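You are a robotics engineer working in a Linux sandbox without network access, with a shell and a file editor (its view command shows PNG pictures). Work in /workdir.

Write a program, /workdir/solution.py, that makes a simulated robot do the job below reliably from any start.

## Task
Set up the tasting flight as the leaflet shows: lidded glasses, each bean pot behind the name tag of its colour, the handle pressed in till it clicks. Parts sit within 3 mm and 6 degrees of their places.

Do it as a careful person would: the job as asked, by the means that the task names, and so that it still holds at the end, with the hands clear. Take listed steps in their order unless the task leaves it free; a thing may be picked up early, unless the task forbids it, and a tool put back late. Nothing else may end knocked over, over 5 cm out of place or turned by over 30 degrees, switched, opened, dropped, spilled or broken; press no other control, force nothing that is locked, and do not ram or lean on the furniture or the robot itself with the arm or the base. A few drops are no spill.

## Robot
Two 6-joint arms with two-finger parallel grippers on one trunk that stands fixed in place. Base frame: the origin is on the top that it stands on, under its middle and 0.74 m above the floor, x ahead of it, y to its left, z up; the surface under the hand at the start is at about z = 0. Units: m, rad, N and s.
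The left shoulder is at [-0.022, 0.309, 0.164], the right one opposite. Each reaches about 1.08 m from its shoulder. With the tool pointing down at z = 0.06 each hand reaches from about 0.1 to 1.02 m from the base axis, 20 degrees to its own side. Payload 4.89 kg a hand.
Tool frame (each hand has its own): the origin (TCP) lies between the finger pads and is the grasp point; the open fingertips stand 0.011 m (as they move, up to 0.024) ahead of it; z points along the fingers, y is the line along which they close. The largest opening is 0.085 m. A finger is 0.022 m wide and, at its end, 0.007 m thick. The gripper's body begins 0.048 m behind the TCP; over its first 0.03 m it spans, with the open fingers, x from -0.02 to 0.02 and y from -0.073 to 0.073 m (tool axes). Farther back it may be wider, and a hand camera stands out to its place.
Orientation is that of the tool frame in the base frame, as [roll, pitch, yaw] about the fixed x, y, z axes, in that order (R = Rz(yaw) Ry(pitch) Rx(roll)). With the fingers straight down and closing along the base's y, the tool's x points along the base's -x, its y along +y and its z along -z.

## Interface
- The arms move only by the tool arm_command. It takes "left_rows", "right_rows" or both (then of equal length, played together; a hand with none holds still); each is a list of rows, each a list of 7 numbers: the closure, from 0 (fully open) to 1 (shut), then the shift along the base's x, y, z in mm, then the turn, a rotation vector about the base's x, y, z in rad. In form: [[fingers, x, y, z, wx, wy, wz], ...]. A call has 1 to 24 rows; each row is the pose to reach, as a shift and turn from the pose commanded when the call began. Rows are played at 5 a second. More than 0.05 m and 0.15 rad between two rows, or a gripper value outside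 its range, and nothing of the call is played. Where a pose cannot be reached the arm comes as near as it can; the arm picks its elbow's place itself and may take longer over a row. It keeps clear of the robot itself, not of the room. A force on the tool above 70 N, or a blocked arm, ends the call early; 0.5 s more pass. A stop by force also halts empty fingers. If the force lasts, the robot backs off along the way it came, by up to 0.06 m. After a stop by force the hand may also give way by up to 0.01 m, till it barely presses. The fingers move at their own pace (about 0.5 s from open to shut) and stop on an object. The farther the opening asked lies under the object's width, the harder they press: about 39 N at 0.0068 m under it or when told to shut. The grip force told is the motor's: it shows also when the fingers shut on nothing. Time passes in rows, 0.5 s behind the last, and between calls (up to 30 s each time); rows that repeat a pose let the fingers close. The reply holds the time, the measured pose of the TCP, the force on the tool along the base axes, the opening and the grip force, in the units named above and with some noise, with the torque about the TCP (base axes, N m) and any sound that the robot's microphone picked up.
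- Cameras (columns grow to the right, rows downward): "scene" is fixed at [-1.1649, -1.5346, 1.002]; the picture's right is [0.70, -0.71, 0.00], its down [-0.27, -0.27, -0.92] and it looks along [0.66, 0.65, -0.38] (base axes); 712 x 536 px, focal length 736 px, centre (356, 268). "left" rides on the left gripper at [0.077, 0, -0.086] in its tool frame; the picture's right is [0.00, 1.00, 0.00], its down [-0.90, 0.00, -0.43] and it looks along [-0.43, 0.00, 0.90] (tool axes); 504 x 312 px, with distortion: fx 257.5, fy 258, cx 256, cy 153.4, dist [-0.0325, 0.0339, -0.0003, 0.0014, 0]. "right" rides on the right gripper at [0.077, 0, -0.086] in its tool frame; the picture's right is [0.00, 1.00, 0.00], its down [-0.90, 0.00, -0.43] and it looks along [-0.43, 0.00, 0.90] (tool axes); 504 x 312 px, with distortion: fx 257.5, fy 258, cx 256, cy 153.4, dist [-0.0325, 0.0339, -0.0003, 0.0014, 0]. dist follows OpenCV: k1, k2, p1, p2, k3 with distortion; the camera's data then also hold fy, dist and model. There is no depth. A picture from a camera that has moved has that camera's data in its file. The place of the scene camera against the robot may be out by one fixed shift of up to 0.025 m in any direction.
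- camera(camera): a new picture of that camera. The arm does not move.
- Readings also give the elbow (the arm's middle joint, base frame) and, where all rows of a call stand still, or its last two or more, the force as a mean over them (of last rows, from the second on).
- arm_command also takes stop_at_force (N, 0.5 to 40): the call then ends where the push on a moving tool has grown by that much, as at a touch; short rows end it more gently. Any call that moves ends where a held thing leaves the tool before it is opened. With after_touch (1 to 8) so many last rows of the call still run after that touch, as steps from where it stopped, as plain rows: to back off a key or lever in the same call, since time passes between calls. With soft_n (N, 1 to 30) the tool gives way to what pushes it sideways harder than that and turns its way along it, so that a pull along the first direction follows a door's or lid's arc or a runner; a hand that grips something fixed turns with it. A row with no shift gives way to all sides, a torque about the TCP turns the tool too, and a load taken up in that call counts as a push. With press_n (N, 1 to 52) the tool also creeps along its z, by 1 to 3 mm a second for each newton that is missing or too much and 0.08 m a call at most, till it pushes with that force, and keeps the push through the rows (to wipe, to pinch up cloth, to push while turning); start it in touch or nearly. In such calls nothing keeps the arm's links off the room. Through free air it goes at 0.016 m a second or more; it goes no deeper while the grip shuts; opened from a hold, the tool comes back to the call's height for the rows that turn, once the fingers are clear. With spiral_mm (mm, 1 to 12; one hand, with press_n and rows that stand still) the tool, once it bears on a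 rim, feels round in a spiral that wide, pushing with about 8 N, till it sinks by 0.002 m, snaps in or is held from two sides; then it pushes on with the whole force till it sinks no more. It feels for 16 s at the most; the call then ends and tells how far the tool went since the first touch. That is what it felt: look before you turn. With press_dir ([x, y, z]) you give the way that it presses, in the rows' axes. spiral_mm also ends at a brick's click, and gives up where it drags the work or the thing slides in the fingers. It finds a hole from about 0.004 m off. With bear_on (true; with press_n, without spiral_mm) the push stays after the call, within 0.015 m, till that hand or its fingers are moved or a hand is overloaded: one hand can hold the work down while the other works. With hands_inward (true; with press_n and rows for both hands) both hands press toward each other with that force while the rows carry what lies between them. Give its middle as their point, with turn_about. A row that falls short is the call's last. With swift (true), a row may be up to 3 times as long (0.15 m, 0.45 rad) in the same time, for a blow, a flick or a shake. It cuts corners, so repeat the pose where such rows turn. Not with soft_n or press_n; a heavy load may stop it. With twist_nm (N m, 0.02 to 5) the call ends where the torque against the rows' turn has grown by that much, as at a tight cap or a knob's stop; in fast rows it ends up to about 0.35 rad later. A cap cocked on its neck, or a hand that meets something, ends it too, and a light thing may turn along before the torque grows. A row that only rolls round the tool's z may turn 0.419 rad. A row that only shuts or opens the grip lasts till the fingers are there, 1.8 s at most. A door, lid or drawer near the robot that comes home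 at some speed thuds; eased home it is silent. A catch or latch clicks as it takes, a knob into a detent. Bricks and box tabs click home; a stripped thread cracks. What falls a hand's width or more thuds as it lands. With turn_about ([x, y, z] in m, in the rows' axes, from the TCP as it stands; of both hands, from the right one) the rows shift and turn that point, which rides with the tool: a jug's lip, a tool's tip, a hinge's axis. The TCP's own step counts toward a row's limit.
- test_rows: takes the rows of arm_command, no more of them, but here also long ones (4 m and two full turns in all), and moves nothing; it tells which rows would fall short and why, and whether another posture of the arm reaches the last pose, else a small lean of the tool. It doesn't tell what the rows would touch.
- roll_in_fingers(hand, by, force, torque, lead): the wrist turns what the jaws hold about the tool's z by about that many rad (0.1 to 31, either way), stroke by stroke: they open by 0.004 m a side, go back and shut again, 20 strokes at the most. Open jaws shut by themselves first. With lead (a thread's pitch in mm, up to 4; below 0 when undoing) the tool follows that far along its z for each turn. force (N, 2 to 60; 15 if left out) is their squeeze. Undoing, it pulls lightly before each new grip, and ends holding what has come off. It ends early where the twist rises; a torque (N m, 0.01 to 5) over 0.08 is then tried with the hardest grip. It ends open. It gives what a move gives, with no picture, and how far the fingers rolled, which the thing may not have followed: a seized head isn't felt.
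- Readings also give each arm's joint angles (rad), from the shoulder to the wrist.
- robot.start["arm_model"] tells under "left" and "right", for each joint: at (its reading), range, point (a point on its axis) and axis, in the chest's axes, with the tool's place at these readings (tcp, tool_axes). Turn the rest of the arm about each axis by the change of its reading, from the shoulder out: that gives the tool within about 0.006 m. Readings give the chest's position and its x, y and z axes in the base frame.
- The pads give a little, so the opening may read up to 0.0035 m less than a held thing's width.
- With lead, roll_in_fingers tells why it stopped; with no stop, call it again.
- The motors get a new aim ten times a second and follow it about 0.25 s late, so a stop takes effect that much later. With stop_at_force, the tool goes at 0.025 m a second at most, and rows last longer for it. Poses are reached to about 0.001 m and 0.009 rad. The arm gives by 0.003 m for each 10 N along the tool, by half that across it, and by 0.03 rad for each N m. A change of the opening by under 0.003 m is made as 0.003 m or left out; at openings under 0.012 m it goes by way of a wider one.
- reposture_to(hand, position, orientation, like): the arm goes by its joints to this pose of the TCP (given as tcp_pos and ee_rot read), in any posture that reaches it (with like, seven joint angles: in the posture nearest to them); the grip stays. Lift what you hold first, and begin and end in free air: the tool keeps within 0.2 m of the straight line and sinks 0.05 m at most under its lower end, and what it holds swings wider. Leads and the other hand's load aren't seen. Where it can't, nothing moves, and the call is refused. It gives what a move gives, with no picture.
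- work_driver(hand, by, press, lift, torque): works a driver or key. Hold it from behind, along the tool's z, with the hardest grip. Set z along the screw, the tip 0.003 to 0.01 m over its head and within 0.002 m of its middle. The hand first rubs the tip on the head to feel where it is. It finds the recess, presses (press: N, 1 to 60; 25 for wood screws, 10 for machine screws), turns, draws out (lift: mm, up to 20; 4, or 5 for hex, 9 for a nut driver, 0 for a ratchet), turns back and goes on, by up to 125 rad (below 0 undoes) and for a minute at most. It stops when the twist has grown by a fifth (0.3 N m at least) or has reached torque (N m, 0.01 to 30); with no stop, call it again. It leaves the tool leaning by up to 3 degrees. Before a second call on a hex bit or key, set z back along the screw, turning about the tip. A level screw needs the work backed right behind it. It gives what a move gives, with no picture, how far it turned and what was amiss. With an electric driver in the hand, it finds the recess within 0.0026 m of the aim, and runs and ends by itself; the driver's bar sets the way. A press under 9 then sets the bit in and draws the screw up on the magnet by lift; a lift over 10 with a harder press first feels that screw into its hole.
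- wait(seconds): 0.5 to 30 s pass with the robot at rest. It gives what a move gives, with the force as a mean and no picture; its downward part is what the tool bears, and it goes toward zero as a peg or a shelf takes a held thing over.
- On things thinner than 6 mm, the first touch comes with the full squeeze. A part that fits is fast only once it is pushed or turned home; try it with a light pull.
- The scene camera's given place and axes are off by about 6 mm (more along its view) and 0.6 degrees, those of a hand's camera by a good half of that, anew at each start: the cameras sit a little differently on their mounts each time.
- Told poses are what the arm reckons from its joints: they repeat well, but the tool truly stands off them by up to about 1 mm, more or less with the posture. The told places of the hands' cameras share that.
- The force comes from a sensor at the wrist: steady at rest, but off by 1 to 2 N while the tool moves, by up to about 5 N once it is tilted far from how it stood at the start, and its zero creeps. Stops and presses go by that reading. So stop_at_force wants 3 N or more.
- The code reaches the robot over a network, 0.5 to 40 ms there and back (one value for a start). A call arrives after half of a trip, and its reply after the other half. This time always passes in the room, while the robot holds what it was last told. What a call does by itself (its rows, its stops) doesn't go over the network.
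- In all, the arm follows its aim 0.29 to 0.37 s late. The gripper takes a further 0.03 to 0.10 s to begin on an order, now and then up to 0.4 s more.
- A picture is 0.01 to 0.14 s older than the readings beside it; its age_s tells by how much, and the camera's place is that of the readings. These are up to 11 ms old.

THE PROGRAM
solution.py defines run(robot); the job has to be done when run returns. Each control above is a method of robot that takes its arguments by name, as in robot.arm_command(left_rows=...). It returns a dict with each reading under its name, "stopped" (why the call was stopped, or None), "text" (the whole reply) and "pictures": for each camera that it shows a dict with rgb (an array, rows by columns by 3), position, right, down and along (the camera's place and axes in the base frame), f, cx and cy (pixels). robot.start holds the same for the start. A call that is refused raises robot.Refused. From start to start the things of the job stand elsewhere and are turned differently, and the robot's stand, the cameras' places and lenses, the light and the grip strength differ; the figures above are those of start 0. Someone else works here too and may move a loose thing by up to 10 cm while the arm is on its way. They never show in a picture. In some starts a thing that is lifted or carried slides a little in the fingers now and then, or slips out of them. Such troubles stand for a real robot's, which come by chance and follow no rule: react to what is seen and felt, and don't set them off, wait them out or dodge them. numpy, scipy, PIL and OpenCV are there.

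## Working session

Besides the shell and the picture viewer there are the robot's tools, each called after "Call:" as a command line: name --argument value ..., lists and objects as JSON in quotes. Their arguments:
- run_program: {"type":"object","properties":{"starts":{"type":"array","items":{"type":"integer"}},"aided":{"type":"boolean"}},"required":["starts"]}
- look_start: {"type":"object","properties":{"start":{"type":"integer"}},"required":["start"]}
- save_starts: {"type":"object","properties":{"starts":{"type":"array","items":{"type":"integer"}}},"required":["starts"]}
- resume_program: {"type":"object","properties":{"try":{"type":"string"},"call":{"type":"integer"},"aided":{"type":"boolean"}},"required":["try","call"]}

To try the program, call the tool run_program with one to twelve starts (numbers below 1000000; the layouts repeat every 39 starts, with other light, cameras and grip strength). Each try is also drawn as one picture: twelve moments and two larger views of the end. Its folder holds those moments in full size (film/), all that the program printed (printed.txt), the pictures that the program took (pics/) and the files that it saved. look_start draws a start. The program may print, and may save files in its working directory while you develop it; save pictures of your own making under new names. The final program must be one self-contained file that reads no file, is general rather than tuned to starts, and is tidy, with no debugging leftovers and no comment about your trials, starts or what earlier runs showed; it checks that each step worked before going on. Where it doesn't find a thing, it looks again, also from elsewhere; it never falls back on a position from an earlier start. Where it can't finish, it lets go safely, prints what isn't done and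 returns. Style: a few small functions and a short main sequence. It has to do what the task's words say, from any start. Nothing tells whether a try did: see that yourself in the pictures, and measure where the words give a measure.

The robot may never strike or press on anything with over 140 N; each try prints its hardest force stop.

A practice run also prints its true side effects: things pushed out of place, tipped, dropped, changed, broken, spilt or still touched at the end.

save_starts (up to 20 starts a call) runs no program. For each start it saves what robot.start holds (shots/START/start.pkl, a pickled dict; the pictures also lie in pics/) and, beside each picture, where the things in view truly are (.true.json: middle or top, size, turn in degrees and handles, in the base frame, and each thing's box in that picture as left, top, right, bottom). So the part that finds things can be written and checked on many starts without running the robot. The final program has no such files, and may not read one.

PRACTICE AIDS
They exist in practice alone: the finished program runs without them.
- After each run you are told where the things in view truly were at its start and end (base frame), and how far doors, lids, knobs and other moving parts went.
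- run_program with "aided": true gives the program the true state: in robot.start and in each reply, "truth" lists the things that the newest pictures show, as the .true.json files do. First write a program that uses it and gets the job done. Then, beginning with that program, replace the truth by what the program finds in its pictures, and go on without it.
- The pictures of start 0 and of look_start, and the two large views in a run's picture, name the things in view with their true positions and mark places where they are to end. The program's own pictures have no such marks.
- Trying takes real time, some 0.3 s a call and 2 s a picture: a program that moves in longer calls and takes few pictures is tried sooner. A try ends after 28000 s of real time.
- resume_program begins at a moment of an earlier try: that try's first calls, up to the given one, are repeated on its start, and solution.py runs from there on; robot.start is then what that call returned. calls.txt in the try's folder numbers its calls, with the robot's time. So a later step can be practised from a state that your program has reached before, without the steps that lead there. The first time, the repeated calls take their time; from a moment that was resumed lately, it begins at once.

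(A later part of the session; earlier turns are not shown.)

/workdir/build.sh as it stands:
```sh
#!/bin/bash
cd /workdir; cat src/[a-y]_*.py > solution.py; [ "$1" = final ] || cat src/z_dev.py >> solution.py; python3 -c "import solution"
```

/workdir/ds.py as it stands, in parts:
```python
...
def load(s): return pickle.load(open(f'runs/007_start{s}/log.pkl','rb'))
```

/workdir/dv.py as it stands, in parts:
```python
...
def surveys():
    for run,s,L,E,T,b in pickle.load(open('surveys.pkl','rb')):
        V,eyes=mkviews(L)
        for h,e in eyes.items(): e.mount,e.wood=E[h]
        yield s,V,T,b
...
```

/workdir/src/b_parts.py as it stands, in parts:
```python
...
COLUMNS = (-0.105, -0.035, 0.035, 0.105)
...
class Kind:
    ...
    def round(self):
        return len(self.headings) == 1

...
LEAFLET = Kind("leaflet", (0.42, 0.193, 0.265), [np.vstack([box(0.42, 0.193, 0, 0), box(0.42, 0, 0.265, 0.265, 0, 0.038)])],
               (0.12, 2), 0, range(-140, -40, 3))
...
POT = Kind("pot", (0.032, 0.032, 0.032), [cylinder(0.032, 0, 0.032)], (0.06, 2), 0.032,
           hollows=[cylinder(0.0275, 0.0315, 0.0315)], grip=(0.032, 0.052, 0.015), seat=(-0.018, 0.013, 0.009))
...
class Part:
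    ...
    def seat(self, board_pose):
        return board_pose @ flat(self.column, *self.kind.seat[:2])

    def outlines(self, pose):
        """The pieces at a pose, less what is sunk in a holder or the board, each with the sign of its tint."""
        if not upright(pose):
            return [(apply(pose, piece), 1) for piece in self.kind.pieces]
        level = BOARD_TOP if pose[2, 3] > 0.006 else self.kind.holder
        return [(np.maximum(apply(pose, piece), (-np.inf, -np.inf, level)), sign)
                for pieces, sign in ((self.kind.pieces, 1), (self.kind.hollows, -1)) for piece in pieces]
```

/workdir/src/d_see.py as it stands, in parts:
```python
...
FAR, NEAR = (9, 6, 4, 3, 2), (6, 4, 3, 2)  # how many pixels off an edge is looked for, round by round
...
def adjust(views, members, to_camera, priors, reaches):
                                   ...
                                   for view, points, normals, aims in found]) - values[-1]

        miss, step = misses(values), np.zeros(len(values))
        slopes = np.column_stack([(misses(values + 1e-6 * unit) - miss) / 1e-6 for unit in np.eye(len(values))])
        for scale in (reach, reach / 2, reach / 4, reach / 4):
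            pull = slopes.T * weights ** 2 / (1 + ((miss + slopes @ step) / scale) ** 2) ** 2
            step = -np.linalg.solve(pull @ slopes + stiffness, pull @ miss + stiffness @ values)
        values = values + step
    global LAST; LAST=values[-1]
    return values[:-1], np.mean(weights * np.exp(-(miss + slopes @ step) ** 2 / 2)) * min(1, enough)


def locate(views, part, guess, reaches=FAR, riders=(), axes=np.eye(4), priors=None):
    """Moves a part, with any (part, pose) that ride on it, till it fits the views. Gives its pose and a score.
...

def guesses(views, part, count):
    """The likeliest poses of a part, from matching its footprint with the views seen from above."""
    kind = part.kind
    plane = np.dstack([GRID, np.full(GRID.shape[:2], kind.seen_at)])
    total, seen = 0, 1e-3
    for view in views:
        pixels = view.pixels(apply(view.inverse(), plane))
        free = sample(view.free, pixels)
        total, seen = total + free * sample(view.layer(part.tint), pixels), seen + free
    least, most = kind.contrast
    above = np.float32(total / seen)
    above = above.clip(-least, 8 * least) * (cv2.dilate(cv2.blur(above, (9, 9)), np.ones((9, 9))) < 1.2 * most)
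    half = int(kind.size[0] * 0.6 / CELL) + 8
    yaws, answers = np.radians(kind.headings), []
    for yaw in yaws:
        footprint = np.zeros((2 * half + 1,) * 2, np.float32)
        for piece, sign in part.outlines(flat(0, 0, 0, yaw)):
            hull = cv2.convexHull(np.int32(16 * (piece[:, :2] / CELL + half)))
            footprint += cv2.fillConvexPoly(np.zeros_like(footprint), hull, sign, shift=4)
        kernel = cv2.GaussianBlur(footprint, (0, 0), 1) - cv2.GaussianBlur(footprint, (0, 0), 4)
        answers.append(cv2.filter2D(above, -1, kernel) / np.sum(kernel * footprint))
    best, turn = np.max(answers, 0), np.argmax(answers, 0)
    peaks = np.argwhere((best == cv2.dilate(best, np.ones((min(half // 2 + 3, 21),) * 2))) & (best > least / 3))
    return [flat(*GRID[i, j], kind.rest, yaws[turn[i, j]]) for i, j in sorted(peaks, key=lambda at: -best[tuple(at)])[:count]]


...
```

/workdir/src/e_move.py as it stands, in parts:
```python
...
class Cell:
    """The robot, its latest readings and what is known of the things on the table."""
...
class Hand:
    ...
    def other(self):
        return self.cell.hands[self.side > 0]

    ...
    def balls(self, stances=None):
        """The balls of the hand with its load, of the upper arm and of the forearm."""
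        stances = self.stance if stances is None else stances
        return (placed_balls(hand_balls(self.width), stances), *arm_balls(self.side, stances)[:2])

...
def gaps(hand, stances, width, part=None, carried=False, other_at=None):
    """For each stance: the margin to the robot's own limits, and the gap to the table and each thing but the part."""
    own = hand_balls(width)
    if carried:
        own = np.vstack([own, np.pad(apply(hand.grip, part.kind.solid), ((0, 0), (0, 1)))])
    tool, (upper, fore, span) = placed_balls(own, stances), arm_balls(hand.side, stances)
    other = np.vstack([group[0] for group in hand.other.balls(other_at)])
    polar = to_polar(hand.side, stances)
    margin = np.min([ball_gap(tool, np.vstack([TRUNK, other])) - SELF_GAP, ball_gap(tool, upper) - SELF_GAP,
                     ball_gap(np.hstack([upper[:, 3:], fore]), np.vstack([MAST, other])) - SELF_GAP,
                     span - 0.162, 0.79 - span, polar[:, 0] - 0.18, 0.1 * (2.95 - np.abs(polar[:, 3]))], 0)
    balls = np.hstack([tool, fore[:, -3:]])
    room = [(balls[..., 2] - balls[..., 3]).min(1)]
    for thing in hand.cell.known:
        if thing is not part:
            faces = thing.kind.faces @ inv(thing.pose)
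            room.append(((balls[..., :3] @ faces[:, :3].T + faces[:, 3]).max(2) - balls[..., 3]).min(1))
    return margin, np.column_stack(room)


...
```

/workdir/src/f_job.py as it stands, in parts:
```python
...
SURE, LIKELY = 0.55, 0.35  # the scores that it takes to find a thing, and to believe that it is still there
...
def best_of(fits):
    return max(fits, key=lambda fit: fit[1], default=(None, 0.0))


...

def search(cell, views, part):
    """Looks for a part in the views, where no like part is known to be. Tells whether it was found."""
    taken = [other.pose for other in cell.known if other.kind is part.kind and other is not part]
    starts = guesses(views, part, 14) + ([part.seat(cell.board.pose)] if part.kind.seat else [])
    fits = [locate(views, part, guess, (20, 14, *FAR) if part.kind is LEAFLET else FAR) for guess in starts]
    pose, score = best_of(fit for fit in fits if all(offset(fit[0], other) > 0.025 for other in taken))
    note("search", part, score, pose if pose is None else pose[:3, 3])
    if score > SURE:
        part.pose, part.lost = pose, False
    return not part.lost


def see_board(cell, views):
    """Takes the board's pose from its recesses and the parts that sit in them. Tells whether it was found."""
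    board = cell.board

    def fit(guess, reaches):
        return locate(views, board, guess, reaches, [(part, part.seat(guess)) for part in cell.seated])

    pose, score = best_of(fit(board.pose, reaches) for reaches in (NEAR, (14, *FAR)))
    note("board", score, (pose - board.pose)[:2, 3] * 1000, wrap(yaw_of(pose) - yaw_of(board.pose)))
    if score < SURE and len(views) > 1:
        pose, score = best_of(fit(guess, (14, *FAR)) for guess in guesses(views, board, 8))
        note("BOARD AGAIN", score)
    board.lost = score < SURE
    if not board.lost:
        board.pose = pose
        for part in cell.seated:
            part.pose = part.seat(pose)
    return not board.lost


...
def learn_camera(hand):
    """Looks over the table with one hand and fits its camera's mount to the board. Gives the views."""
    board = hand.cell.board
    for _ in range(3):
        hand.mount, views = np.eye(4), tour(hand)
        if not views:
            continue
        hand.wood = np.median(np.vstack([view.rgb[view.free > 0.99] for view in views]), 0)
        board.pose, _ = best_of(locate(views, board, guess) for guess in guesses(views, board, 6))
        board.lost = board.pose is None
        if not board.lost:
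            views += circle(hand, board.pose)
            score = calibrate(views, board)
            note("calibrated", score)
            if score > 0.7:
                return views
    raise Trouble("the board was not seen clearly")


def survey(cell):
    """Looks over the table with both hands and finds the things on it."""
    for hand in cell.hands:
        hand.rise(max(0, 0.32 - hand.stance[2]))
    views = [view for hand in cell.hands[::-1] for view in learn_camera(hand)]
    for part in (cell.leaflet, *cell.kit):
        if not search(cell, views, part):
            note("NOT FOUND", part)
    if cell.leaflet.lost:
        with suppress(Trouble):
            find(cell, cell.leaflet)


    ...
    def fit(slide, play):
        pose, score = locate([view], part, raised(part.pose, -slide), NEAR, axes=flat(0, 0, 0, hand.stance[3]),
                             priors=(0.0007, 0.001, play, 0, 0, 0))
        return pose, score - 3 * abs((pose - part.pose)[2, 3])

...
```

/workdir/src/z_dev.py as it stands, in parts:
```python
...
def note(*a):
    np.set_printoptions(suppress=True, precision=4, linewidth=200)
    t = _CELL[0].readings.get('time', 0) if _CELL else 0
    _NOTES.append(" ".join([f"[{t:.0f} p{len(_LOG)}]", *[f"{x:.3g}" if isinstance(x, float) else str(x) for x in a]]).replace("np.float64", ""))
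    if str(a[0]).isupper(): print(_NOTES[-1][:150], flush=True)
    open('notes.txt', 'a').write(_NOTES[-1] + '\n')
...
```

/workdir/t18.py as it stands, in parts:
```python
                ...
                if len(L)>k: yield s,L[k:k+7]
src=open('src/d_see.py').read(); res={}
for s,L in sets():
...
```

View /workdir/v/a.png

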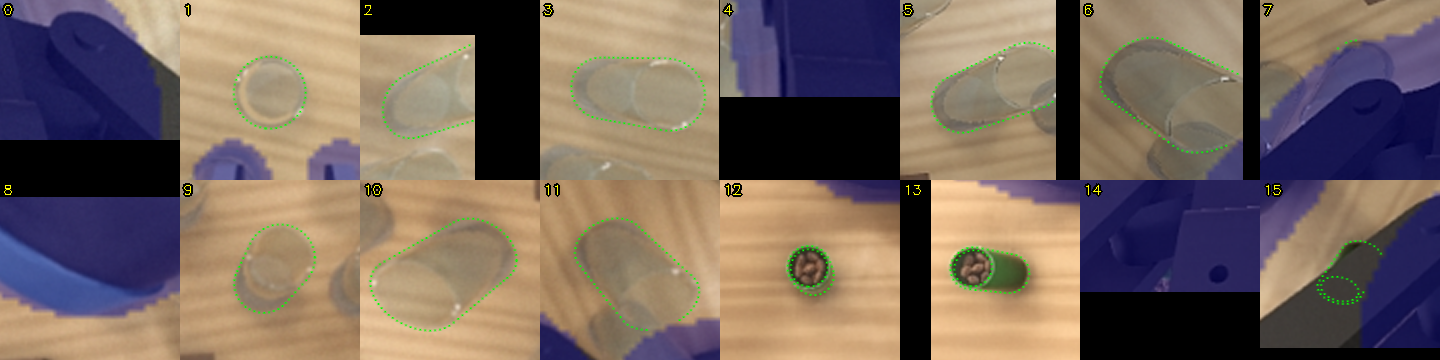

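```bash
cd /workdir && python3 - <<'E'
def sub(path,a,b):
    s=open(path).read(); assert s.count(a)==1,(path,a); open(path,'w').write(s.replace(a,b))
D='src/d_see.py'
sub(D,"    global LAST; LAST=values[-1]\n","")
sub(D,"above.clip(-least, 8 * least)","above.clip(-least, min(8 * least, 0.6 * most))")
sub(D,"def guesses(views, part, count):","def guesses(views, part):")
sub(D,"-best[tuple(at)])[:count]]","-best[tuple(at)])]")
sub('src/b_parts.py','''    def outlines(self, pose):''','''    def distance(self, points):
        """About how far points are from the thing; below zero inside it."""
        faces = self.kind.faces @ inv(self.pose)
        return (points @ faces[:, :3].T + faces[:, 3]).max(-1)

    def outlines(self, pose):''')
sub('src/e_move.py','''    room = [(balls[..., 2] - balls[..., 3]).min(1)]
    for thing in hand.cell.known:
        if thing is not part:
            faces = thing.kind.faces @ inv(thing.pose)
            room.append(((balls[..., :3] @ faces[:, :3].T + faces[:, 3]).max(2) - balls[..., 3]).min(1))
    return margin, np.column_stack(room)''','''    room = [balls[..., 2]] + [thing.distance(balls[..., :3]) for thing in hand.cell.known if thing is not part]
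    return margin, (np.array(room) - balls[..., 3]).min(2).T''')
J='src/f_job.py'
s=open(J).read(); i=s.index('def search('); j=s.index('def see_board')
open(J,'w').write(s[:i]+'''def search(cell, views, part):
    """Looks for a part in the views, on its seat and where nothing else is known to be. Tells whether it was found."""
    def free(pose):
        return all(other.distance(np.append(pose[:2, 3], 0.01)) > 0.012 for other in cell.known)

    reaches = (20, 14, *FAR) if part.kind is LEAFLET else FAR
    fits = [locate(views, part, guess, reaches) for guess in itertools.islice(filter(free, guesses(views, part)), 12)]
    fits = [fit for fit in fits if free(fit[0])]
    if part.kind.seat:
        fits.append(locate(views, part, part.seat(cell.board.pose)))
    pose, score = best_of(fits)
    note("search", part, score, pose if pose is None else pose[:3, 3], sorted(round(fit[1], 2) for fit in fits)[-6:])
    if score > (LIKELY if part.kind is LEAFLET else SURE):
        part.pose, part.lost = pose, False
    return not part.lost


'''+s[j:])
sub(J,"guesses(views, board, 8))","guesses(views, board)[:8])")
sub(J,"guesses(views, board, 6))","guesses(views, board)[:6])")
sub(J,"for part in (cell.leaflet, *cell.kit):","for part in (cell.leaflet, *cell.kit[::-1]):")
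E
./build.sh; cat > t26.py <<'E'
from dv import *
import dv
class C: start={}
for s,V,T,b in surveys():
    cell=Cell(C); cell.board.pose=b; cell.board.lost=False; sc={}; t0=time.time()
    def note(*a): sc[a[1]]=a[2],a[4]
    dv.note=note
    res=[]
    for p in (cell.leaflet,*cell.kit[::-1]):
        ok=search(cell,V,p); key={'pot':p.tint+' bean','tag':p.tint+' name'}.get(p.kind.name,p.kind.name)
        e=min([norm(p.pose[:2,3]-t['centre'][:2])*1000 for t in T if key in t['name']] or [-1]) if ok else 99
        res.append(f"{p.kind.name[0]}{sc[p][0]*100:.0f}"+(f"({e:.0f})" if e>2.2 else '')+(f"/{max([x for x in sc[p][1] if x<sc[p][0]-.03] or [0])*100:.0f}" if p.column==COLUMNS[0] or p.kind in(POT,LEAFLET) else ''))
    print(s,*res,round(time.time()-t0),flush=True)
E
time python3 t26.py
```

```text
2 l54/47 h65 t83 t81 t87 t77/40 p69/0 p74/45 p63/11 p70/60 l89 l81 l80 l69/34 g83 g79 g76 g69/33 20
4 l87/67 h73 t91 t88 t90 t75/40 p73/7 p80/29 p62/21 p71/5 l94 l91 l91 l90/45 g88 g85 g83 g77/40 20
6 l75/59 h80 t94 t95 t83 t62/35 p68/0 p82/35 p65/20 p78/10 l94 l93 l91 l85/35 g85 g84 g83 g80/43 20
7 l58/55 h75 t92 t90 t80 t70/29 p75/0 p79/17 p67/22 p77/6 l92 l89 l85 l81/39 g84 g82 g80 g74/41 20
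8 l59/53 h73 t80 t77 t87 t79/35 p66/8 p68/4 p64/22 p68/16 l97 l96 l91 l82/39 g82 g80 g80 g75/35 19
10 l73/29 h77 t87 t89 t88 t83/35 p73/0 p79/33 p65/21 p74/8 l94 l90 l90 l86/39 g86 g84 g82 g79/45 20
11 l79/60 h77 t86 t95 t85 t85/56 p83/1 p82/44 p67/21 p71/34 l95 l90 l90 l89/42 g79 g79 g75 g71/33 19
0 l75/52 h78 t92 t91 t91 t81/34 p76/10 p84/26 p65/24 p71/14 l96 l93 l88 l88/38 g77 g73 g71 g68/44 20
13 l73/57 h74 t69 t95 t84 t84/28 p52(99)/0 p87/34 p68/16 p72/10 l97 l97 l93 l92/33 g87(114) g87(131) g84 g82/41 20
16 l79/60 h80 t91 t91 t86 t85/32 p70/10 p81/12 p66/22 p70/9 l99 l96 l94 l93/46 g84 g69 g68 g60/36 19
28 l73/65 h75 t89 t94 t89 t87/23 p59/2 p72/34 p63/19 p73/11 l96 l96 l93 l78/36 g85 g84 g82 g76/33 19
real	3m40.796s
user	3m29.779s
sys	0m5.692s
```

Call:
run_program --starts '[5,9,14,15,17,18,19,20]' --aided true

```text
start 5: the program ran to its end; ended at 1069 s after 729 calls; force stops 0; side effects: none; picture: runs/011_start5/film.png
truly, at the start (base frame, m): flight board middle [0.289, 0.153, 0.011], turned -92.0 degrees; tasting glass middle [0.134, 0.276, 0.03], turned -79.0 degrees; aroma lid middle [0.409, 0.394, 0.014], turned 23.0 degrees; red bean pot middle [0.335, -0.071, 0.016], turned -84.0 degrees; red name tag middle [0.445, -0.182, 0.023], turned -84.0 degrees; tasting glass middle [0.239, 0.448, 0.03], turned -91.0 degrees; aroma lid middle [0.401, 0.513, 0.014], turned 13.0 degrees; orange bean pot middle [0.165, -0.1, 0.016], turned 1.0 degrees; orange name tag middle [0.501, -0.176, 0.023], turned -84.0 degrees; tasting glass middle [0.331, 0.411, 0.03], turned -92.0 degrees; aroma lid middle [0.494, 0.419, 0.014], turned -90.0 degrees; purple bean pot middle [0.345, -0.142, 0.016], turned 105.0 degrees; purple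 name tag middle [0.438, -0.119, 0.023], turned -84.0 degrees; tasting glass middle [0.331, 0.489, 0.03], turned -77.0 degrees; aroma lid middle [0.48, 0.516, 0.014], turned -97.0 degrees; green bean pot middle [0.267, -0.237, 0.016], turned 62.0 degrees
truly, at the end (base frame, m): flight board middle [0.18, 0.16, 0.011], turned 10.0 degrees; tasting glass middle [0.14, 0.189, 0.042], turned 14.0 degrees; aroma lid middle [0.042, 0.259, 0.014], turned 89.0 degrees; red bean pot middle [0.086, 0.125, 0.034], turned 96.0 degrees; red name tag middle [0.087, 0.089, 0.03], turned 10.0 degrees; tasting glass middle [0.057, 0.168, 0.049], turned 21.0 degrees; aroma lid middle [0.196, 0.204, 0.082], turned 28.0 degrees; orange bean pot middle [0.149, 0.136, 0.029], turned -158.0 degrees; orange name tag middle [0.155, 0.101, 0.03], turned 10.0 degrees; tasting glass middle [0.206, 0.202, 0.047], turned -11.0 degrees; aroma lid middle [0.037, 0.154, 0.076], turned -2.0 degrees; purple bean pot middle [0.218, 0.148, 0.029], turned -92.0 degrees; purple name tag middle [0.224, 0.113, 0.03], turned 10.0 degrees; tasting glass middle [0.261, 0.222, 0.045], turned -93.0 degrees; aroma lid middle [0.215, 0.396, 0.014], turned -67.0 degrees; green bean pot middle [0.257, 0.161, 0.038], turned -62.0 degrees
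[704 p119] PRESSED snap [-0.606   0.1514 -2.1833] [-6.7, -9.4, 50.2]
[705 p119] TROUBLE handle the right hand did not arrive: it is held up
[711 p119] TROUBLE handle the right hand did not arrive: it is held up
[742 p123] TROUBLE handle the handle is not over its seat
[755 p126] BOARD AGAIN 0.191
[791 p129] BOARD AGAIN 0.142
[825 p133] BOARD AGAIN 0.274
[833 p133] TROUBLE handle the handle slipped out of the fingers
[845 p136] BOARD AGAIN 0.219
[884 p139] BOARD AGAIN 0.152
[914 p143] BOARD AGAIN 0.157
[942 p147] BOARD AGAIN 0.187
[942 p147] TROUBLE handle the board is nowhere to be seen
[959 p150] BOARD AGAIN 0.148
[999 p153] BOARD AGAIN 0.215
[1027 p157] BOARD AGAIN 0.218
[1055 p161] BOARD AGAIN 0.176
[1055 p161] TROUBLE handle the board is nowhere to be seen
Stopped: the handle could not be put in place. Not in place: handle
left 1 real 2246 cpu 111 sim 1068.6

start 9: the program ran to its end; ended at 1175 s after 790 calls; force stops 0; side effects: tf pot0 on the floor; tf lid2 on the floor; tf lid3 on the floor; tf glass2 broken; picture: runs/011_start9/film.png
truly, at the start (base frame, m): flight board middle [0.21, 0.083, 0.011], turned 68.0 degrees; tasting glass middle [0.262, 0.314, 0.03], turned -92.0 degrees; aroma lid middle [0.41, 0.195, 0.014], turned -78.0 degrees; red bean pot middle [0.335, -0.16, 0.016], turned -108.0 degrees; red name tag middle [0.381, -0.268, 0.023], turned -98.0 degrees; tasting glass middle [0.267, 0.43, 0.03], turned -70.0 degrees; aroma lid middle [0.509, 0.461, 0.014], turned 166.0 degrees; orange bean pot middle [0.204, -0.175, 0.016], turned 26.0 degrees; orange name tag middle [0.436, -0.276, 0.023], turned -98.0 degrees; tasting glass middle [0.403, 0.336, 0.03], turned -116.0 degrees; aroma lid middle [0.522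, 0.279, 0.014], turned -113.0 degrees; purple bean pot middle [0.307, -0.307, 0.016], turned 27.0 degrees; purple name tag middle [0.39, -0.205, 0.023], turned -98.0 degrees; tasting glass middle [0.407, 0.435, 0.03], turned -126.0 degrees; aroma lid middle [0.491, 0.369, 0.014], turned -108.0 degrees; green bean pot middle [0.241, -0.248, 0.016], turned 82.0 degrees
truly, at the end (base frame, m): flight board middle [0.148, 0.06, 0.011], turned 74.0 degrees; tasting glass middle [0.082, -0.039, 0.044], turned 141.0 degrees; aroma lid middle [0.343, 0.445, 0.014], turned -98.0 degrees; red name tag middle [0.17, -0.057, 0.03], turned 74.0 degrees; tasting glass middle [0.561, 0.238, 0.024], turned 64.0 degrees; aroma lid middle [0.151, 0.507, 0.015], turned 33.0 degrees; orange bean pot middle [0.538, 0.452, 0.016], turned 47.0 degrees; orange name tag middle [0.19, 0.009, 0.035], turned 74.0 degrees; purple bean pot middle [0.081, -0.043, 0.04], turned -16.0 degrees; purple name tag middle [0.21, 0.078, 0.03], turned 74.0 degrees; tasting glass middle [0.179, 0.101, 0.046], turned 171.0 degrees; green bean pot middle [0.082, 0.511, 0.016], turned 2.0 degrees; green name tag middle [0.23, 0.145, 0.03], turned 74.0 degrees; carry handle middle [0.114, 0.07, 0.087], turned -106.0 degrees
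[427 p70] TROUBLE orange pot the orange pot is not where it was
[748 p124] PRESSED snap [ 0.5215  0.0595 -1.7833] [-4.9, -10.6, 48.6]
[750 p124] TROUBLE handle the right hand did not arrive: it is held up
[755 p124] TROUBLE handle the right hand did not arrive: it is held up
[784 p128] TROUBLE handle the handle is not over its seat
[799 p131] BOARD AGAIN 0.113
[830 p134] BOARD AGAIN 0.185
[865 p136] BOARD AGAIN 0.152
[893 p140] BOARD AGAIN 0.19
[893 p140] TROUBLE handle the board is nowhere to be seen
[955 p143] BOARD AGAIN 0.149
[988 p146] BOARD AGAIN 0.175
[1021 p150] BOARD AGAIN 0.38
[1049 p154] BOARD AGAIN 0.329
[1049 p154] TROUBLE handle the board is nowhere to be seen
[1066 p157] BOARD AGAIN 0.205
[1106 p160] BOARD AGAIN 0.309
[1134 p164] BOARD AGAIN 0.322
[1162 p168] BOARD AGAIN 0.373
[1162 p168] TROUBLE handle the board is nowhere to be seen
Stopped: the handle could not be put in place. Not in place: handle
left 1 real 2616 cpu 115 sim 1175.1

start 14: the program ran to its end; ended at 606 s after 440 calls; force stops 0; side effects: none; picture: runs/011_start14/film.png
truly, at the start (base frame, m): flight board middle [0.269, 0.008, 0.011], turned -123.0 degrees; tasting glass middle [0.216, 0.246, 0.03], turned -97.0 degrees; aroma lid middle [0.418, 0.248, 0.014], turned -74.0 degrees; red bean pot middle [0.318, -0.273, 0.016], turned -57.0 degrees; red name tag middle [0.414, -0.324, 0.023], turned -88.0 degrees; tasting glass middle [0.137, 0.242, 0.03], turned -108.0 degrees; aroma lid middle [0.363, 0.389, 0.014], turned -122.0 degrees; orange name tag middle [0.47, -0.322, 0.023], turned -88.0 degrees; tasting glass middle [0.295, 0.274, 0.03], turned -85.0 degrees; aroma lid middle [0.526, 0.268, 0.014], turned -54.0 degrees; purple bean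 pot middle [0.348, -0.369, 0.016], turned 27.0 degrees; purple name tag middle [0.411, -0.261, 0.023], turned -88.0 degrees; tasting glass middle [0.253, 0.377, 0.03], turned -121.0 degrees; aroma lid middle [0.524, 0.359, 0.014], turned -111.0 degrees; green name tag middle [0.467, -0.258, 0.023], turned -88.0 degrees; carry handle middle [0.463, 0.01, 0.085], turned -88.0 degrees
truly, at the end (base frame, m): flight board middle [0.268, 0.008, 0.011], turned -124.0 degrees; tasting glass middle [0.317, 0.017, 0.042], turned -86.0 degrees; aroma lid middle [0.28, -0.041, 0.079], turned -153.0 degrees; red bean pot middle [0.312, 0.105, 0.029], turned -46.0 degrees; red name tag middle [0.282, 0.126, 0.03], turned -124.0 degrees; tasting glass middle [0.279, -0.041, 0.042], turned -141.0 degrees; aroma lid middle [0.318, 0.018, 0.079], turned 100.0 degrees; orange bean pot middle [0.272, 0.048, 0.029], turned 13.0 degrees; orange name tag middle [0.47, -0.322, 0.023], turned -88.0 degrees; tasting glass middle [0.241, -0.099, 0.042], turned -104.0 degrees; aroma lid middle [0.356, 0.076, 0.079], turned -88.0 degrees; purple bean pot middle [0.234, -0.011, 0.029], turned 174.0 degrees; purple name tag middle [0.411, -0.261, 0.023], turned -88.0 degrees; tasting glass middle [0.356, 0.076, 0.042], turned 161.0 degrees; aroma lid middle [0.24, -0.099, 0.079], turned 170.0 degrees; green bean pot middle [0.195, -0.069, 0.029], turned -119.0 degrees
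[567 p92] DOUBT red tag
[580 p95] TROUBLE red tag the red tag does not sit right
[591 p98] TROUBLE red tag there is no room to take the red tag
[591 p98] TROUBLE red tag there is no room to take the red tag
[591 p98] TROUBLE red tag there is no room to take the red tag
[591 p98] TROUBLE red tag there is no room to take the red tag
[591 p98] TROUBLE red tag there is no room to take the red tag
Stopped: the red tag could not be put in place. Not in place: red tag, orange tag, purple tag, green tag, handle
left 5 real 1041 cpu 51 sim 605.7

start 15: the program ran to its end; ended at 823 s after 583 calls; force stops 0; side effects: tf board is still touched; tf handle is still touched; picture: runs/011_start15/film.png
truly, at the start (base frame, m): flight board middle [0.359, -0.049, 0.011], turned -73.0 degrees; tasting glass middle [0.154, 0.075, 0.03], turned -68.0 degrees; aroma lid middle [0.375, 0.219, 0.014], turned -66.0 degrees; red bean pot middle [0.376, -0.287, 0.016], turned -73.0 degrees; red name tag middle [0.473, -0.342, 0.023], turned -78.0 degrees; tasting glass middle [0.164, 0.288, 0.03], turned -99.0 degrees; aroma lid middle [0.355, 0.318, 0.014], turned -81.0 degrees; orange bean pot middle [0.233, -0.229, 0.016], turned -44.0 degrees; orange name tag middle [0.528, -0.331, 0.023], turned -78.0 degrees; tasting glass middle [0.177, 0.186, 0.03], turned -69.0 degrees; aroma lid middle [0.47, 0.236, 0.014], turned -91.0 degrees; purple bean pot middle [0.405, -0.396, 0.016], turned 23.0 degrees; purple name tag middle [0.46, -0.28, 0.023], turned -78.0 degrees; tasting glass middle [0.281, 0.252, 0.03], turned -113.0 degrees; aroma lid middle [0.445, 0.31, 0.014], turned -62.0 degrees; green bean pot middle [0.352, -0.406, 0.016], turned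 -156.0 degrees
truly, at the end (base frame, m): flight board middle [0.335, 0.461, 0.044], turned 2.0 degrees; tasting glass middle [0.229, 0.497, 0.097], turned 91.0 degrees; aroma lid middle [0.405, 0.462, 0.064], turned -45.0 degrees; red bean pot middle [0.244, 0.437, 0.086], turned 73.0 degrees; red name tag middle [0.239, 0.404, 0.083], turned 2.0 degrees; tasting glass middle [0.3, 0.491, 0.083], turned -62.0 degrees; aroma lid middle [0.275, 0.468, 0.097], turned -49.0 degrees; orange bean pot middle [0.308, 0.442, 0.075], turned 107.0 degrees; orange name tag middle [0.307, 0.406, 0.069], turned 2.0 degrees; tasting glass middle [0.368, 0.492, 0.069], turned -82.0 degrees; purple bean pot middle [0.375, 0.444, 0.055], turned 127.0 degrees; purple name tag middle [0.376, 0.408, 0.056], turned 2.0 degrees; tasting glass middle [0.438, 0.497, 0.056], turned -7.0 degrees; aroma lid middle [0.339, 0.432, 0.07], turned -57.0 degrees; green bean pot middle [0.443, 0.447, 0.047], turned 11.0 degrees; green name tag middle [0.444, 0.411, 0.042], turned 2.0 degrees
[428 p73] SLID orange pot 2.58
[660 p119] PRESSED snap [ 1.1943  0.5963 -1.9833] [-8.2, -6.0, 49.9]
[661 p119] TROUBLE handle the right hand did not arrive: it is held up
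[666 p119] TROUBLE handle the right hand did not arrive: it is held up
[696 p123] TROUBLE handle the handle is not over its seat
[710 p126] BOARD AGAIN 0.163
[745 p129] BOARD AGAIN 0.326
[776 p133] BOARD AGAIN 0.228
[785 p133] TROUBLE handle the left hand did not arrive: stopped in row 19 (left hand): the arm was blocked; the commanded pose is now the measured one
Stopped: the left hand met nothing on its way down. Not in place: handle
left 1 real 2165 cpu 71 sim 822.6

start 17: the program ran to its end; ended at 633 s after 438 calls; force stops 0; side effects: none; picture: runs/011_start17/film.png
truly, at the start (base frame, m): flight board middle [0.272, -0.043, 0.011], turned 107.0 degrees; tasting glass middle [0.214, 0.199, 0.03], turned -79.0 degrees; aroma lid middle [0.418, 0.209, 0.014], turned -76.0 degrees; red bean pot middle [0.33, -0.302, 0.016], turned -87.0 degrees; red name tag middle [0.423, -0.393, 0.023], turned -87.0 degrees; tasting glass middle [0.163, 0.291, 0.03], turned -99.0 degrees; aroma lid middle [0.391, 0.302, 0.014], turned -75.0 degrees; orange bean pot middle [0.274, -0.319, 0.016], turned -53.0 degrees; orange name tag middle [0.479, -0.39, 0.023], turned -87.0 degrees; tasting glass middle [0.334, 0.2, 0.03], turned -111.0 degrees; aroma lid middle [0.506, 0.208, 0.014], turned -91.0 degrees; purple bean pot middle [0.343, -0.382, 0.016], turned 40.0 degrees; purple name tag middle [0.42, -0.329, 0.023], turned -87.0 degrees; tasting glass middle [0.241, 0.278, 0.03], turned -103.0 degrees; aroma lid middle [0.514, 0.313, 0.014], turned -88.0 degrees; green name tag middle [0.476, -0.326, 0.023], turned -87.0 degrees
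truly, at the end (base frame, m): flight board middle [0.272, -0.043, 0.011], turned 107.0 degrees; tasting glass middle [0.214, 0.199, 0.03], turned -79.0 degrees; aroma lid middle [0.418, 0.209, 0.014], turned -76.0 degrees; red bean pot middle [0.33, -0.302, 0.016], turned -87.0 degrees; red name tag middle [0.423, -0.393, 0.023], turned -87.0 degrees; tasting glass middle [0.163, 0.291, 0.03], turned -99.0 degrees; aroma lid middle [0.391, 0.302, 0.014], turned -75.0 degrees; orange bean pot middle [0.274, -0.319, 0.016], turned -53.0 degrees; orange name tag middle [0.479, -0.39, 0.023], turned -87.0 degrees; tasting glass middle [0.334, 0.2, 0.03], turned -111.0 degrees; aroma lid middle [0.506, 0.208, 0.014], turned -91.0 degrees; purple bean pot middle [0.343, -0.382, 0.016], turned 40.0 degrees; purple name tag middle [0.42, -0.329, 0.023], turned -87.0 degrees; tasting glass middle [0.382, 0.156, 0.024], turned -49.0 degrees; aroma lid middle [0.514, 0.313, 0.014], turned -88.0 degrees; green bean pot middle [0.169, -0.347, 0.016], turned 92.0 degrees
[137 p17] TROUBLE glass the glass slipped out of the fingers
[234 p31] TROUBLE glass the glass is nowhere to be seen
[331 p45] TROUBLE glass the glass is nowhere to be seen
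[428 p59] TROUBLE glass the glass is nowhere to be seen
[527 p73] TROUBLE glass the glass is nowhere to be seen
[624 p87] TROUBLE glass the glass is nowhere to be seen
Stopped: the glass could not be put in place. Not in place: glass, glass, glass, glass, lid, lid, lid, lid, red pot, orange pot, purple pot, green pot, red tag, orange tag, purple tag, green tag, handle
left 17 real 868 cpu 39 sim 632.8

start 18: the program ran to its end; ended at 687 s after 508 calls; force stops 0; side effects: none; picture: runs/011_start18/film.png
truly, at the start (base frame, m): flight board middle [0.261, 0.154, 0.011], turned -103.0 degrees; tasting glass middle [0.274, 0.434, 0.03], turned -122.0 degrees; aroma lid middle [0.424, 0.417, 0.014], turned -88.0 degrees; red bean pot middle [0.277, -0.082, 0.016], turned -96.0 degrees; red name tag middle [0.373, -0.166, 0.023], turned -94.0 degrees; tasting glass middle [0.167, 0.518, 0.03], turned -131.0 degrees; aroma lid middle [0.437, 0.535, 0.014], turned -99.0 degrees; orange bean pot middle [0.22, -0.091, 0.016], turned -68.0 degrees; orange name tag middle [0.429, -0.17, 0.023], turned -94.0 degrees; tasting glass middle [0.356, 0.43, 0.03], turned -97.0 degrees; aroma lid middle [0.499, 0.397, 0.014], turned -88.0 degrees; purple bean pot middle [0.287, -0.195, 0.016], turned 16.0 degrees; purple name tag middle [0.377, -0.103, 0.023], turned -94.0 degrees; tasting glass middle [0.355, 0.531, 0.03], turned -79.0 degrees; aroma lid middle [0.519, 0.552, 0.014], turned -120.0 degrees; green bean pot middle [0.128, -0.18, 0.016], turned 6.0 degrees
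truly, at the end (base frame, m): flight board middle [0.26, 0.152, 0.011], turned -103.0 degrees; tasting glass middle [0.302, 0.178, 0.042], turned 154.0 degrees; aroma lid middle [0.303, 0.178, 0.079], turned 139.0 degrees; red bean pot middle [0.266, 0.258, 0.029], turned 12.0 degrees; red name tag middle [0.231, 0.266, 0.03], turned -103.0 degrees; tasting glass middle [0.318, 0.246, 0.042], turned 66.0 degrees; aroma lid middle [0.272, 0.043, 0.079], turned 172.0 degrees; orange bean pot middle [0.251, 0.19, 0.029], turned -23.0 degrees; orange name tag middle [0.215, 0.198, 0.03], turned -102.0 degrees; tasting glass middle [0.288, 0.11, 0.042], turned 161.0 degrees; aroma lid middle [0.318, 0.247, 0.079], turned -40.0 degrees; purple bean pot middle [0.236, 0.122, 0.029], turned 66.0 degrees; purple name tag middle [0.2, 0.13, 0.03], turned -103.0 degrees; tasting glass middle [0.272, 0.042, 0.042], turned 163.0 degrees; aroma lid middle [0.288, 0.11, 0.079], turned 107.0 degrees; green bean pot middle [0.22, 0.054, 0.029], turned 66.0 degrees
[77 p14] NOT FOUND glass
[182 p32] TROUBLE glass the glass is not where it was
[661 p122] AUDIT ['purple tag']
[672 p125] TROUBLE purple tag there is no room to take the purple tag
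[672 p125] TROUBLE purple tag there is no room to take the purple tag
[672 p125] TROUBLE purple tag there is no room to take the purple tag
[672 p125] TROUBLE purple tag there is no room to take the purple tag
[672 p125] TROUBLE purple tag there is no room to take the purple tag
[672 p125] TROUBLE purple tag there is no room to take the purple tag
Stopped: the purple tag could not be put in place. Not in place: purple tag, handle
left 2 real 1249 cpu 55 sim 687.4

start 19: the program ran to its end; ended at 1144 s after 819 calls; force stops 0; side effects: none; picture: runs/011_start19/film.png
truly, at the start (base frame, m): flight board middle [0.239, 0.049, 0.011], turned 99.0 degrees; tasting glass middle [0.2, 0.275, 0.03], turned -91.0 degrees; aroma lid middle [0.401, 0.298, 0.014], turned -172.0 degrees; red bean pot middle [0.387, -0.169, 0.016], turned -78.0 degrees; red name tag middle [0.465, -0.283, 0.023], turned -80.0 degrees; aroma lid middle [0.342, 0.405, 0.014], turned -62.0 degrees; orange bean pot middle [0.285, -0.176, 0.016], turned -24.0 degrees; orange name tag middle [0.521, -0.274, 0.023], turned -80.0 degrees; tasting glass middle [0.323, 0.27, 0.03], turned -89.0 degrees; aroma lid middle [0.48, 0.302, 0.014], turned -84.0 degrees; purple bean pot middle [0.286, -0.258, 0.016], turned 8.0 degrees; purple name tag middle [0.455, -0.22, 0.023], turned -80.0 degrees; tasting glass middle [0.25, 0.388, 0.03], turned -99.0 degrees; aroma lid middle [0.424, 0.425, 0.014], turned -90.0 degrees; green bean pot middle [0.399, -0.328, 0.016], turned 70.0 degrees; green name tag middle [0.51, -0.21, 0.023], turned -80.0 degrees
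truly, at the end (base frame, m): flight board middle [0.239, 0.049, 0.011], turned 99.0 degrees; tasting glass middle [0.199, 0.077, 0.042], turned -143.0 degrees; aroma lid middle [0.189, 0.147, 0.079], turned 137.0 degrees; red bean pot middle [0.272, -0.053, 0.029], turned -42.0 degrees; red name tag middle [0.308, -0.047, 0.03], turned 99.0 degrees; tasting glass middle [0.188, 0.147, 0.042], turned -99.0 degrees; aroma lid middle [0.21, 0.008, 0.079], turned -174.0 degrees; orange bean pot middle [0.262, 0.017, 0.029], turned -92.0 degrees; orange name tag middle [0.298, 0.022, 0.03], turned 99.0 degrees; tasting glass middle [0.21, 0.009, 0.042], turned -155.0 degrees; aroma lid middle [0.22, -0.06, 0.079], turned -150.0 degrees; purple bean pot middle [0.251, 0.085, 0.029], turned -46.0 degrees; purple name tag middle [0.288, 0.091, 0.03], turned 99.0 degrees; tasting glass middle [0.22, -0.061, 0.042], turned -166.0 degrees; aroma lid middle [0.199, 0.078, 0.079], turned 174.0 degrees; green bean pot middle [0.241, 0.155, 0.029], turned 92.0 degrees
[725 p119] TROUBLE handle the right hand met nothing on its way down
[744 p123] TROUBLE handle the handle is not where it was
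[838 p137] TROUBLE handle the handle is nowhere to be seen
[937 p151] TROUBLE handle the handle is nowhere to be seen
[1036 p165] TROUBLE handle the handle is nowhere to be seen
[1134 p179] TROUBLE handle the handle is nowhere to be seen
Stopped: the handle could not be put in place. Not in place: handle
left 1 real 1873 cpu 76 sim 1143.8

start 20: the program ran to its end; ended at 1066 s after 730 calls; force stops 0; side effects: tf lid1 on the floor; tf lid2 on the floor; tf glass1 broken; picture: runs/011_start20/film.png
truly, at the start (base frame, m): flight board middle [0.27, 0.059, 0.011], turned -102.0 degrees; tasting glass middle [0.225, 0.303, 0.03], turned -95.0 degrees; aroma lid middle [0.459, 0.275, 0.014], turned -104.0 degrees; red bean pot middle [0.247, -0.208, 0.016], turned -89.0 degrees; red name tag middle [0.301, -0.284, 0.023], turned -104.0 degrees; tasting glass middle [0.31, 0.421, 0.03], turned -139.0 degrees; aroma lid middle [0.473, 0.35, 0.014], turned -82.0 degrees; orange bean pot middle [0.072, -0.063, 0.016], turned -15.0 degrees; orange name tag middle [0.355, -0.298, 0.023], turned -104.0 degrees; tasting glass middle [0.382, 0.281, 0.03], turned -122.0 degrees; aroma lid middle [0.546, 0.25, 0.014], turned -83.0 degrees; purple bean pot middle [0.228, -0.269, 0.016], turned 15.0 degrees; purple name tag middle [0.316, -0.222, 0.023], turned -104.0 degrees; tasting glass middle [0.395, 0.362, 0.03], turned -91.0 degrees; aroma lid middle [0.575, 0.389, 0.014], turned -107.0 degrees; green bean pot middle [0.028, -0.172, 0.016], turned 76.0 degrees
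truly, at the end (base frame, m): aroma lid middle [0.221, -1.539, -0.726], turned -145.0 degrees
[703 p119] PRESSED snap [ 1.1626 -0.2037 -1.6833] [-5.2, -8.9, 51.0]
[704 p119] TROUBLE handle the right hand did not arrive: it is held up
[710 p119] TROUBLE handle the right hand did not arrive: it is held up
[740 p123] TROUBLE handle the handle is not over its seat
[753 p126] BOARD AGAIN 0.294
[785 p129] BOARD AGAIN 0.222
[820 p133] BOARD AGAIN 0.335
[830 p133] TROUBLE handle the handle slipped out of the fingers
[844 p136] BOARD AGAIN 0.32
[880 p139] BOARD AGAIN 0.242
[913 p143] BOARD AGAIN 0.164
[941 p147] BOARD AGAIN 0.138
[941 p147] TROUBLE handle the board is nowhere to be seen
[958 p150] BOARD AGAIN 0.191
[997 p153] BOARD AGAIN 0.283
[1025 p157] BOARD AGAIN 0.137
[1053 p161] BOARD AGAIN 0.165
[1053 p161] TROUBLE handle the board is nowhere to be seen
Stopped: the handle could not be put in place. Not in place: handle
left 1 real 2306 cpu 109 sim 1066.2
```

```bash
cd /workdir && cat > calls.py <<'E'
import pickle,sys,numpy as np
np.set_printoptions(suppress=True,precision=4,linewidth=200)
D=pickle.load(open(f'runs/{sys.argv[1]}/log.pkl','rb')); a,b=map(float,sys.argv[2:4])
for n,k,r in D['calls']:
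    if a<=r['time']<=b:
        h=[x for x in k if x.endswith('rows')][0][:-5]; R=np.array(k[h+'_rows'])
        print(f"{r['time']:.1f} p{n} {h[0]} n{len(R)} last{R[-1][:4].round(1)}",{x:y for x,y in k if 0} or ' '.join(f'{x}={y}' for x,y in k.items() if not x.endswith('rows') and x!='press_dir'),r[h+'_tcp_pos'],r[h+'_ft_force'],r[h+'_grip_width'],str(r['stopped'] or '')[:60],r.get('heard') or '')
E
python3 calls.py 011_start5 680 712; sed 's/np.float64//g' runs/011_start5/notes.txt | awk -F'[[ ]' '$2>=680 && $2<=706' | cut -c1-200; echo; python3 calls.py 011_start19 695 745;  sed 's/np.float64//g' runs/011_start19/notes.txt | awk -F'[[ ]' '$2>=695 && $2<=760' | cut -c1-200; grep -E "check (red|orange|purple|green) tag" runs/011_*/notes.txt | sed 's/runs.011_start//; s/.notes.txt//' | awk '{printf "%s | ", $0} NR%3==0{print ""}'
```

```text
[680 p117] load 0.551 [0.2265 0.0054 0.    ] 0 None
[680 p117] board 0.736 [-0.298   0.0831] 0.00157
[684 p118] load 0.598 [ 0.3771 -0.0066  0.    ] 0 None
[684 p118] board 0.737 [0.0223 0.1636] -0.00168
[689 p118] down [0.0259 0.236  0.5006] [ 0.0018 -0.0057 -0.0022] [ 0.3259  0.1506  0.1663 -1.6108  0.    ]
[692 p119] board 0.74 [-0.0604  0.1749] 0.00152
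[700 p119] top [-0.306   0.3514 -0.4833]
[704 p119] PRESSED snap [-0.606   0.1514 -2.1833] [-6.7, -9.4, 50.2]
[705 p119] TROUBLE handle the right hand did not arrive: it is held up

[699 p118] spiral  [-0.2173 -0.3779 11.8044] [1.3, 0.2, 5.1]
[701 p118] sway 0.0015 [-1.3173 -0.4779 12.1044] [-0.0007 -0.0088  0.0026] [2.2, 0.1, 5.5] [-0.07, -0.1, 0.16]
[702 p118] sway -0.0015 [ 0.7827 -0.2779 12.0044] [-0.0038  0.0051  0.0026] [1.6, -2.5, 7.6] [0.23, 0.08, 0.04]
[704 p118] sway 0.003 [-2.5173 -0.6779 11.8044] [-0.0014 -0.0109  0.0026] [1.8, 0.1, 8.0] [-0.24, -0.17, -0.07]
[706 p118] sway -0.003 [ 1.3827 -0.0779 11.5044] [-0.0056  0.0099  0.0026] [-0.8, 0.9, 5.3] [-0.1, 0.14, -0.03]
[709 p118] sway 0.0045 [-3.5173 -0.8779 11.8044] [-0.0004 -0.0108  0.0056] [2.2, 0.6, 6.8] [-0.03, -0.2, -0.21]
[712 p118] sway -0.0045 [ 2.8827  0.2221 11.2044] [-0.0036  0.0102  0.0056] [-0.6, 0.9, 4.9] [-0.11, 0.15, -0.03]
[716 p119] board 0.444 [ 0.2792 -0.7139] -0.00043
[725 p119] TROUBLE handle the right hand met nothing on its way down
[737 p122] board 0.758 [ 0.0631 -0.6487] -0.00171
[744 p123] confirm handle 0 [0. 0.] 0 [ 0.2038  0.0439  0.2459 -1.421  -0.002 ]
[744 p123] TROUBLE handle the handle is not where it was
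[756 p126] search handle 0.187 [ 0.4202 -0.0517  0.004 ] [(0.0), (0.1), (0.19)]
14:[567 p92] check red tag 0.851 [ 2.0524 -1.4727] | 14:[580 p95] check red tag 0.807 [ 1.9455 -0.7258] | 15:[523 p92] check red tag 0.922 [ 0.3072 -0.4808] | 
15:[552 p98] check orange tag 0.956 [ 0.0686 -0.4565] | 15:[580 p104] check purple tag 0.981 [-0.1501 -0.3335] | 15:[613 p110] check green tag 0.97 [-0.4903 -0.1409] | 
15:[624 p113] check red tag 0.738 [ 0.0375 -0.2943] | 15:[624 p113] check orange tag 0.789 [ 0.0831 -0.1114] | 15:[624 p113] check purple tag 0.885 [-0.2715  0.2996] | 
15:[624 p113] check green tag 0.891 [-0.5933  0.021 ] | 18:[549 p101] check red tag 0.963 [-0.105  -0.5088] | 18:[582 p107] check orange tag 0.889 [-0.0975  0.0583] | 
18:[612 p113] check purple tag 0.981 [-0.1461  0.218 ] | 18:[648 p119] check green tag 0.96 [-0.2879 -0.6496] | 18:[661 p122] check red tag 0.925 [ 0.3098 -0.5179] | 
18:[661 p122] check orange tag 0.875 [0.3094 0.2889] | 18:[661 p122] check purple tag 0.853 [0.1495 2.2267] | 18:[661 p122] check green tag 0.899 [-0.1551  0.6983] | 
19:[528 p92] check red tag 0.959 [ 0.0199 -0.8085] | 19:[569 p98] check orange tag 0.926 [ 0.0164 -0.6484] | 19:[610 p104] check purple tag 0.984 [ 0.1326 -0.3107] | 
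19:[648 p110] check green tag 0.971 [-0.0442  0.3972] | 19:[659 p113] check red tag 0.783 [-0.4651  0.748 ] | 19:[659 p113] check orange tag 0.731 [-0.1937 -0.4291] | 
19:[659 p113] check purple tag 0.942 [ 0.1701 -0.3643] | 19:[659 p113] check green tag 0.854 [-0.3208 -0.2004] | 20:[558 p92] check red tag 0.945 [-0.3244 -0.2379] | 
20:[588 p98] check orange tag 0.905 [-0.663   0.0485] | 20:[617 p104] check purple tag 0.975 [-0.0573 -0.1262] | 20:[651 p110] check green tag 0.972 [-0.0847  0.6306] | 
20:[663 p113] check red tag 0.903 [-0.3499 -0.1881] | 20:[663 p113] check orange tag 0.878 [-0.1105  0.3476] | 20:[663 p113] check purple tag 0.937 [-0.0555  0.0704] | 
20:[663 p113] check green tag 0.891 [-0.4746  0.0618] | 5:[554 p92] check red tag 0.964 [ 0.1251 -0.391 ] | 5:[585 p98] check orange tag 0.856 [-0.6704 -0.3751] | 
5:[617 p104] check purple tag 0.925 [0.2811 1.4232] | 5:[648 p110] check green tag 0.971 [-0.0864 -0.1523] | 5:[660 p113] check red tag 0.91 [-0.0948 -0.3697] | 
5:[660 p113] check orange tag 0.849 [-0.2484 -0.0725] | 5:[660 p113] check purple tag 0.872 [0.138  0.5985] | 5:[660 p113] check green tag 0.873 [-0.3299  0.4827] | 
9:[583 p97] check red tag 0.964 [-0.4847 -0.559 ] | 9:[620 p103] check orange tag 0.93 [-0.1117 -0.5021] | 9:[655 p109] check purple tag 0.989 [-0.0033  0.2916] | 
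9:[695 p115] check green tag 0.985 [-0.0972 -0.0492] | 9:[708 p118] check red tag 0.781 [-0.1079  0.6078] | 9:[708 p118] check orange tag 0.775 [0.0405 0.282 ] | 
9:[708 p118] check purple tag 0.903 [-0.0458  0.3066] | 9:[708 p118] check green tag 0.825 [ 0.0672 -0.0147] | Traceback (most recent call last):
  File "/workdir/calls.py", line 7, in <module>
    print(f"{r['time']:.1f} p{n} {h[0]} n{len(R)} last{R[-1][:4].round(1)}",{x:y for x,y in k if 0} or ' '.join(f'{x}={y}' for x,y in k.items() if not x.endswith('rows') and x!='press_dir'),r[h+'_tcp_pos'],r[h+'_ft_force'],r[h+'_grip_width'],str(r['stopped'] or '')[:60],r.get('heard') or '')
                                                                                     ^^^
ValueError: too many values to unpack (expected 2)
Traceback (most recent call last):
  File "/workdir/calls.py", line 7, in <module>
    print(f"{r['time']:.1f} p{n} {h[0]} n{len(R)} last{R[-1][:4].round(1)}",{x:y for x,y in k if 0} or ' '.join(f'{x}={y}' for x,y in k.items() if not x.endswith('rows') and x!='press_dir'),r[h+'_tcp_pos'],r[h+'_ft_force'],r[h+'_grip_width'],str(r['stopped'] or '')[:60],r.get('heard') or '')
                                                                                     ^^^
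ValueError: too many values to unpack (expected 2)
```

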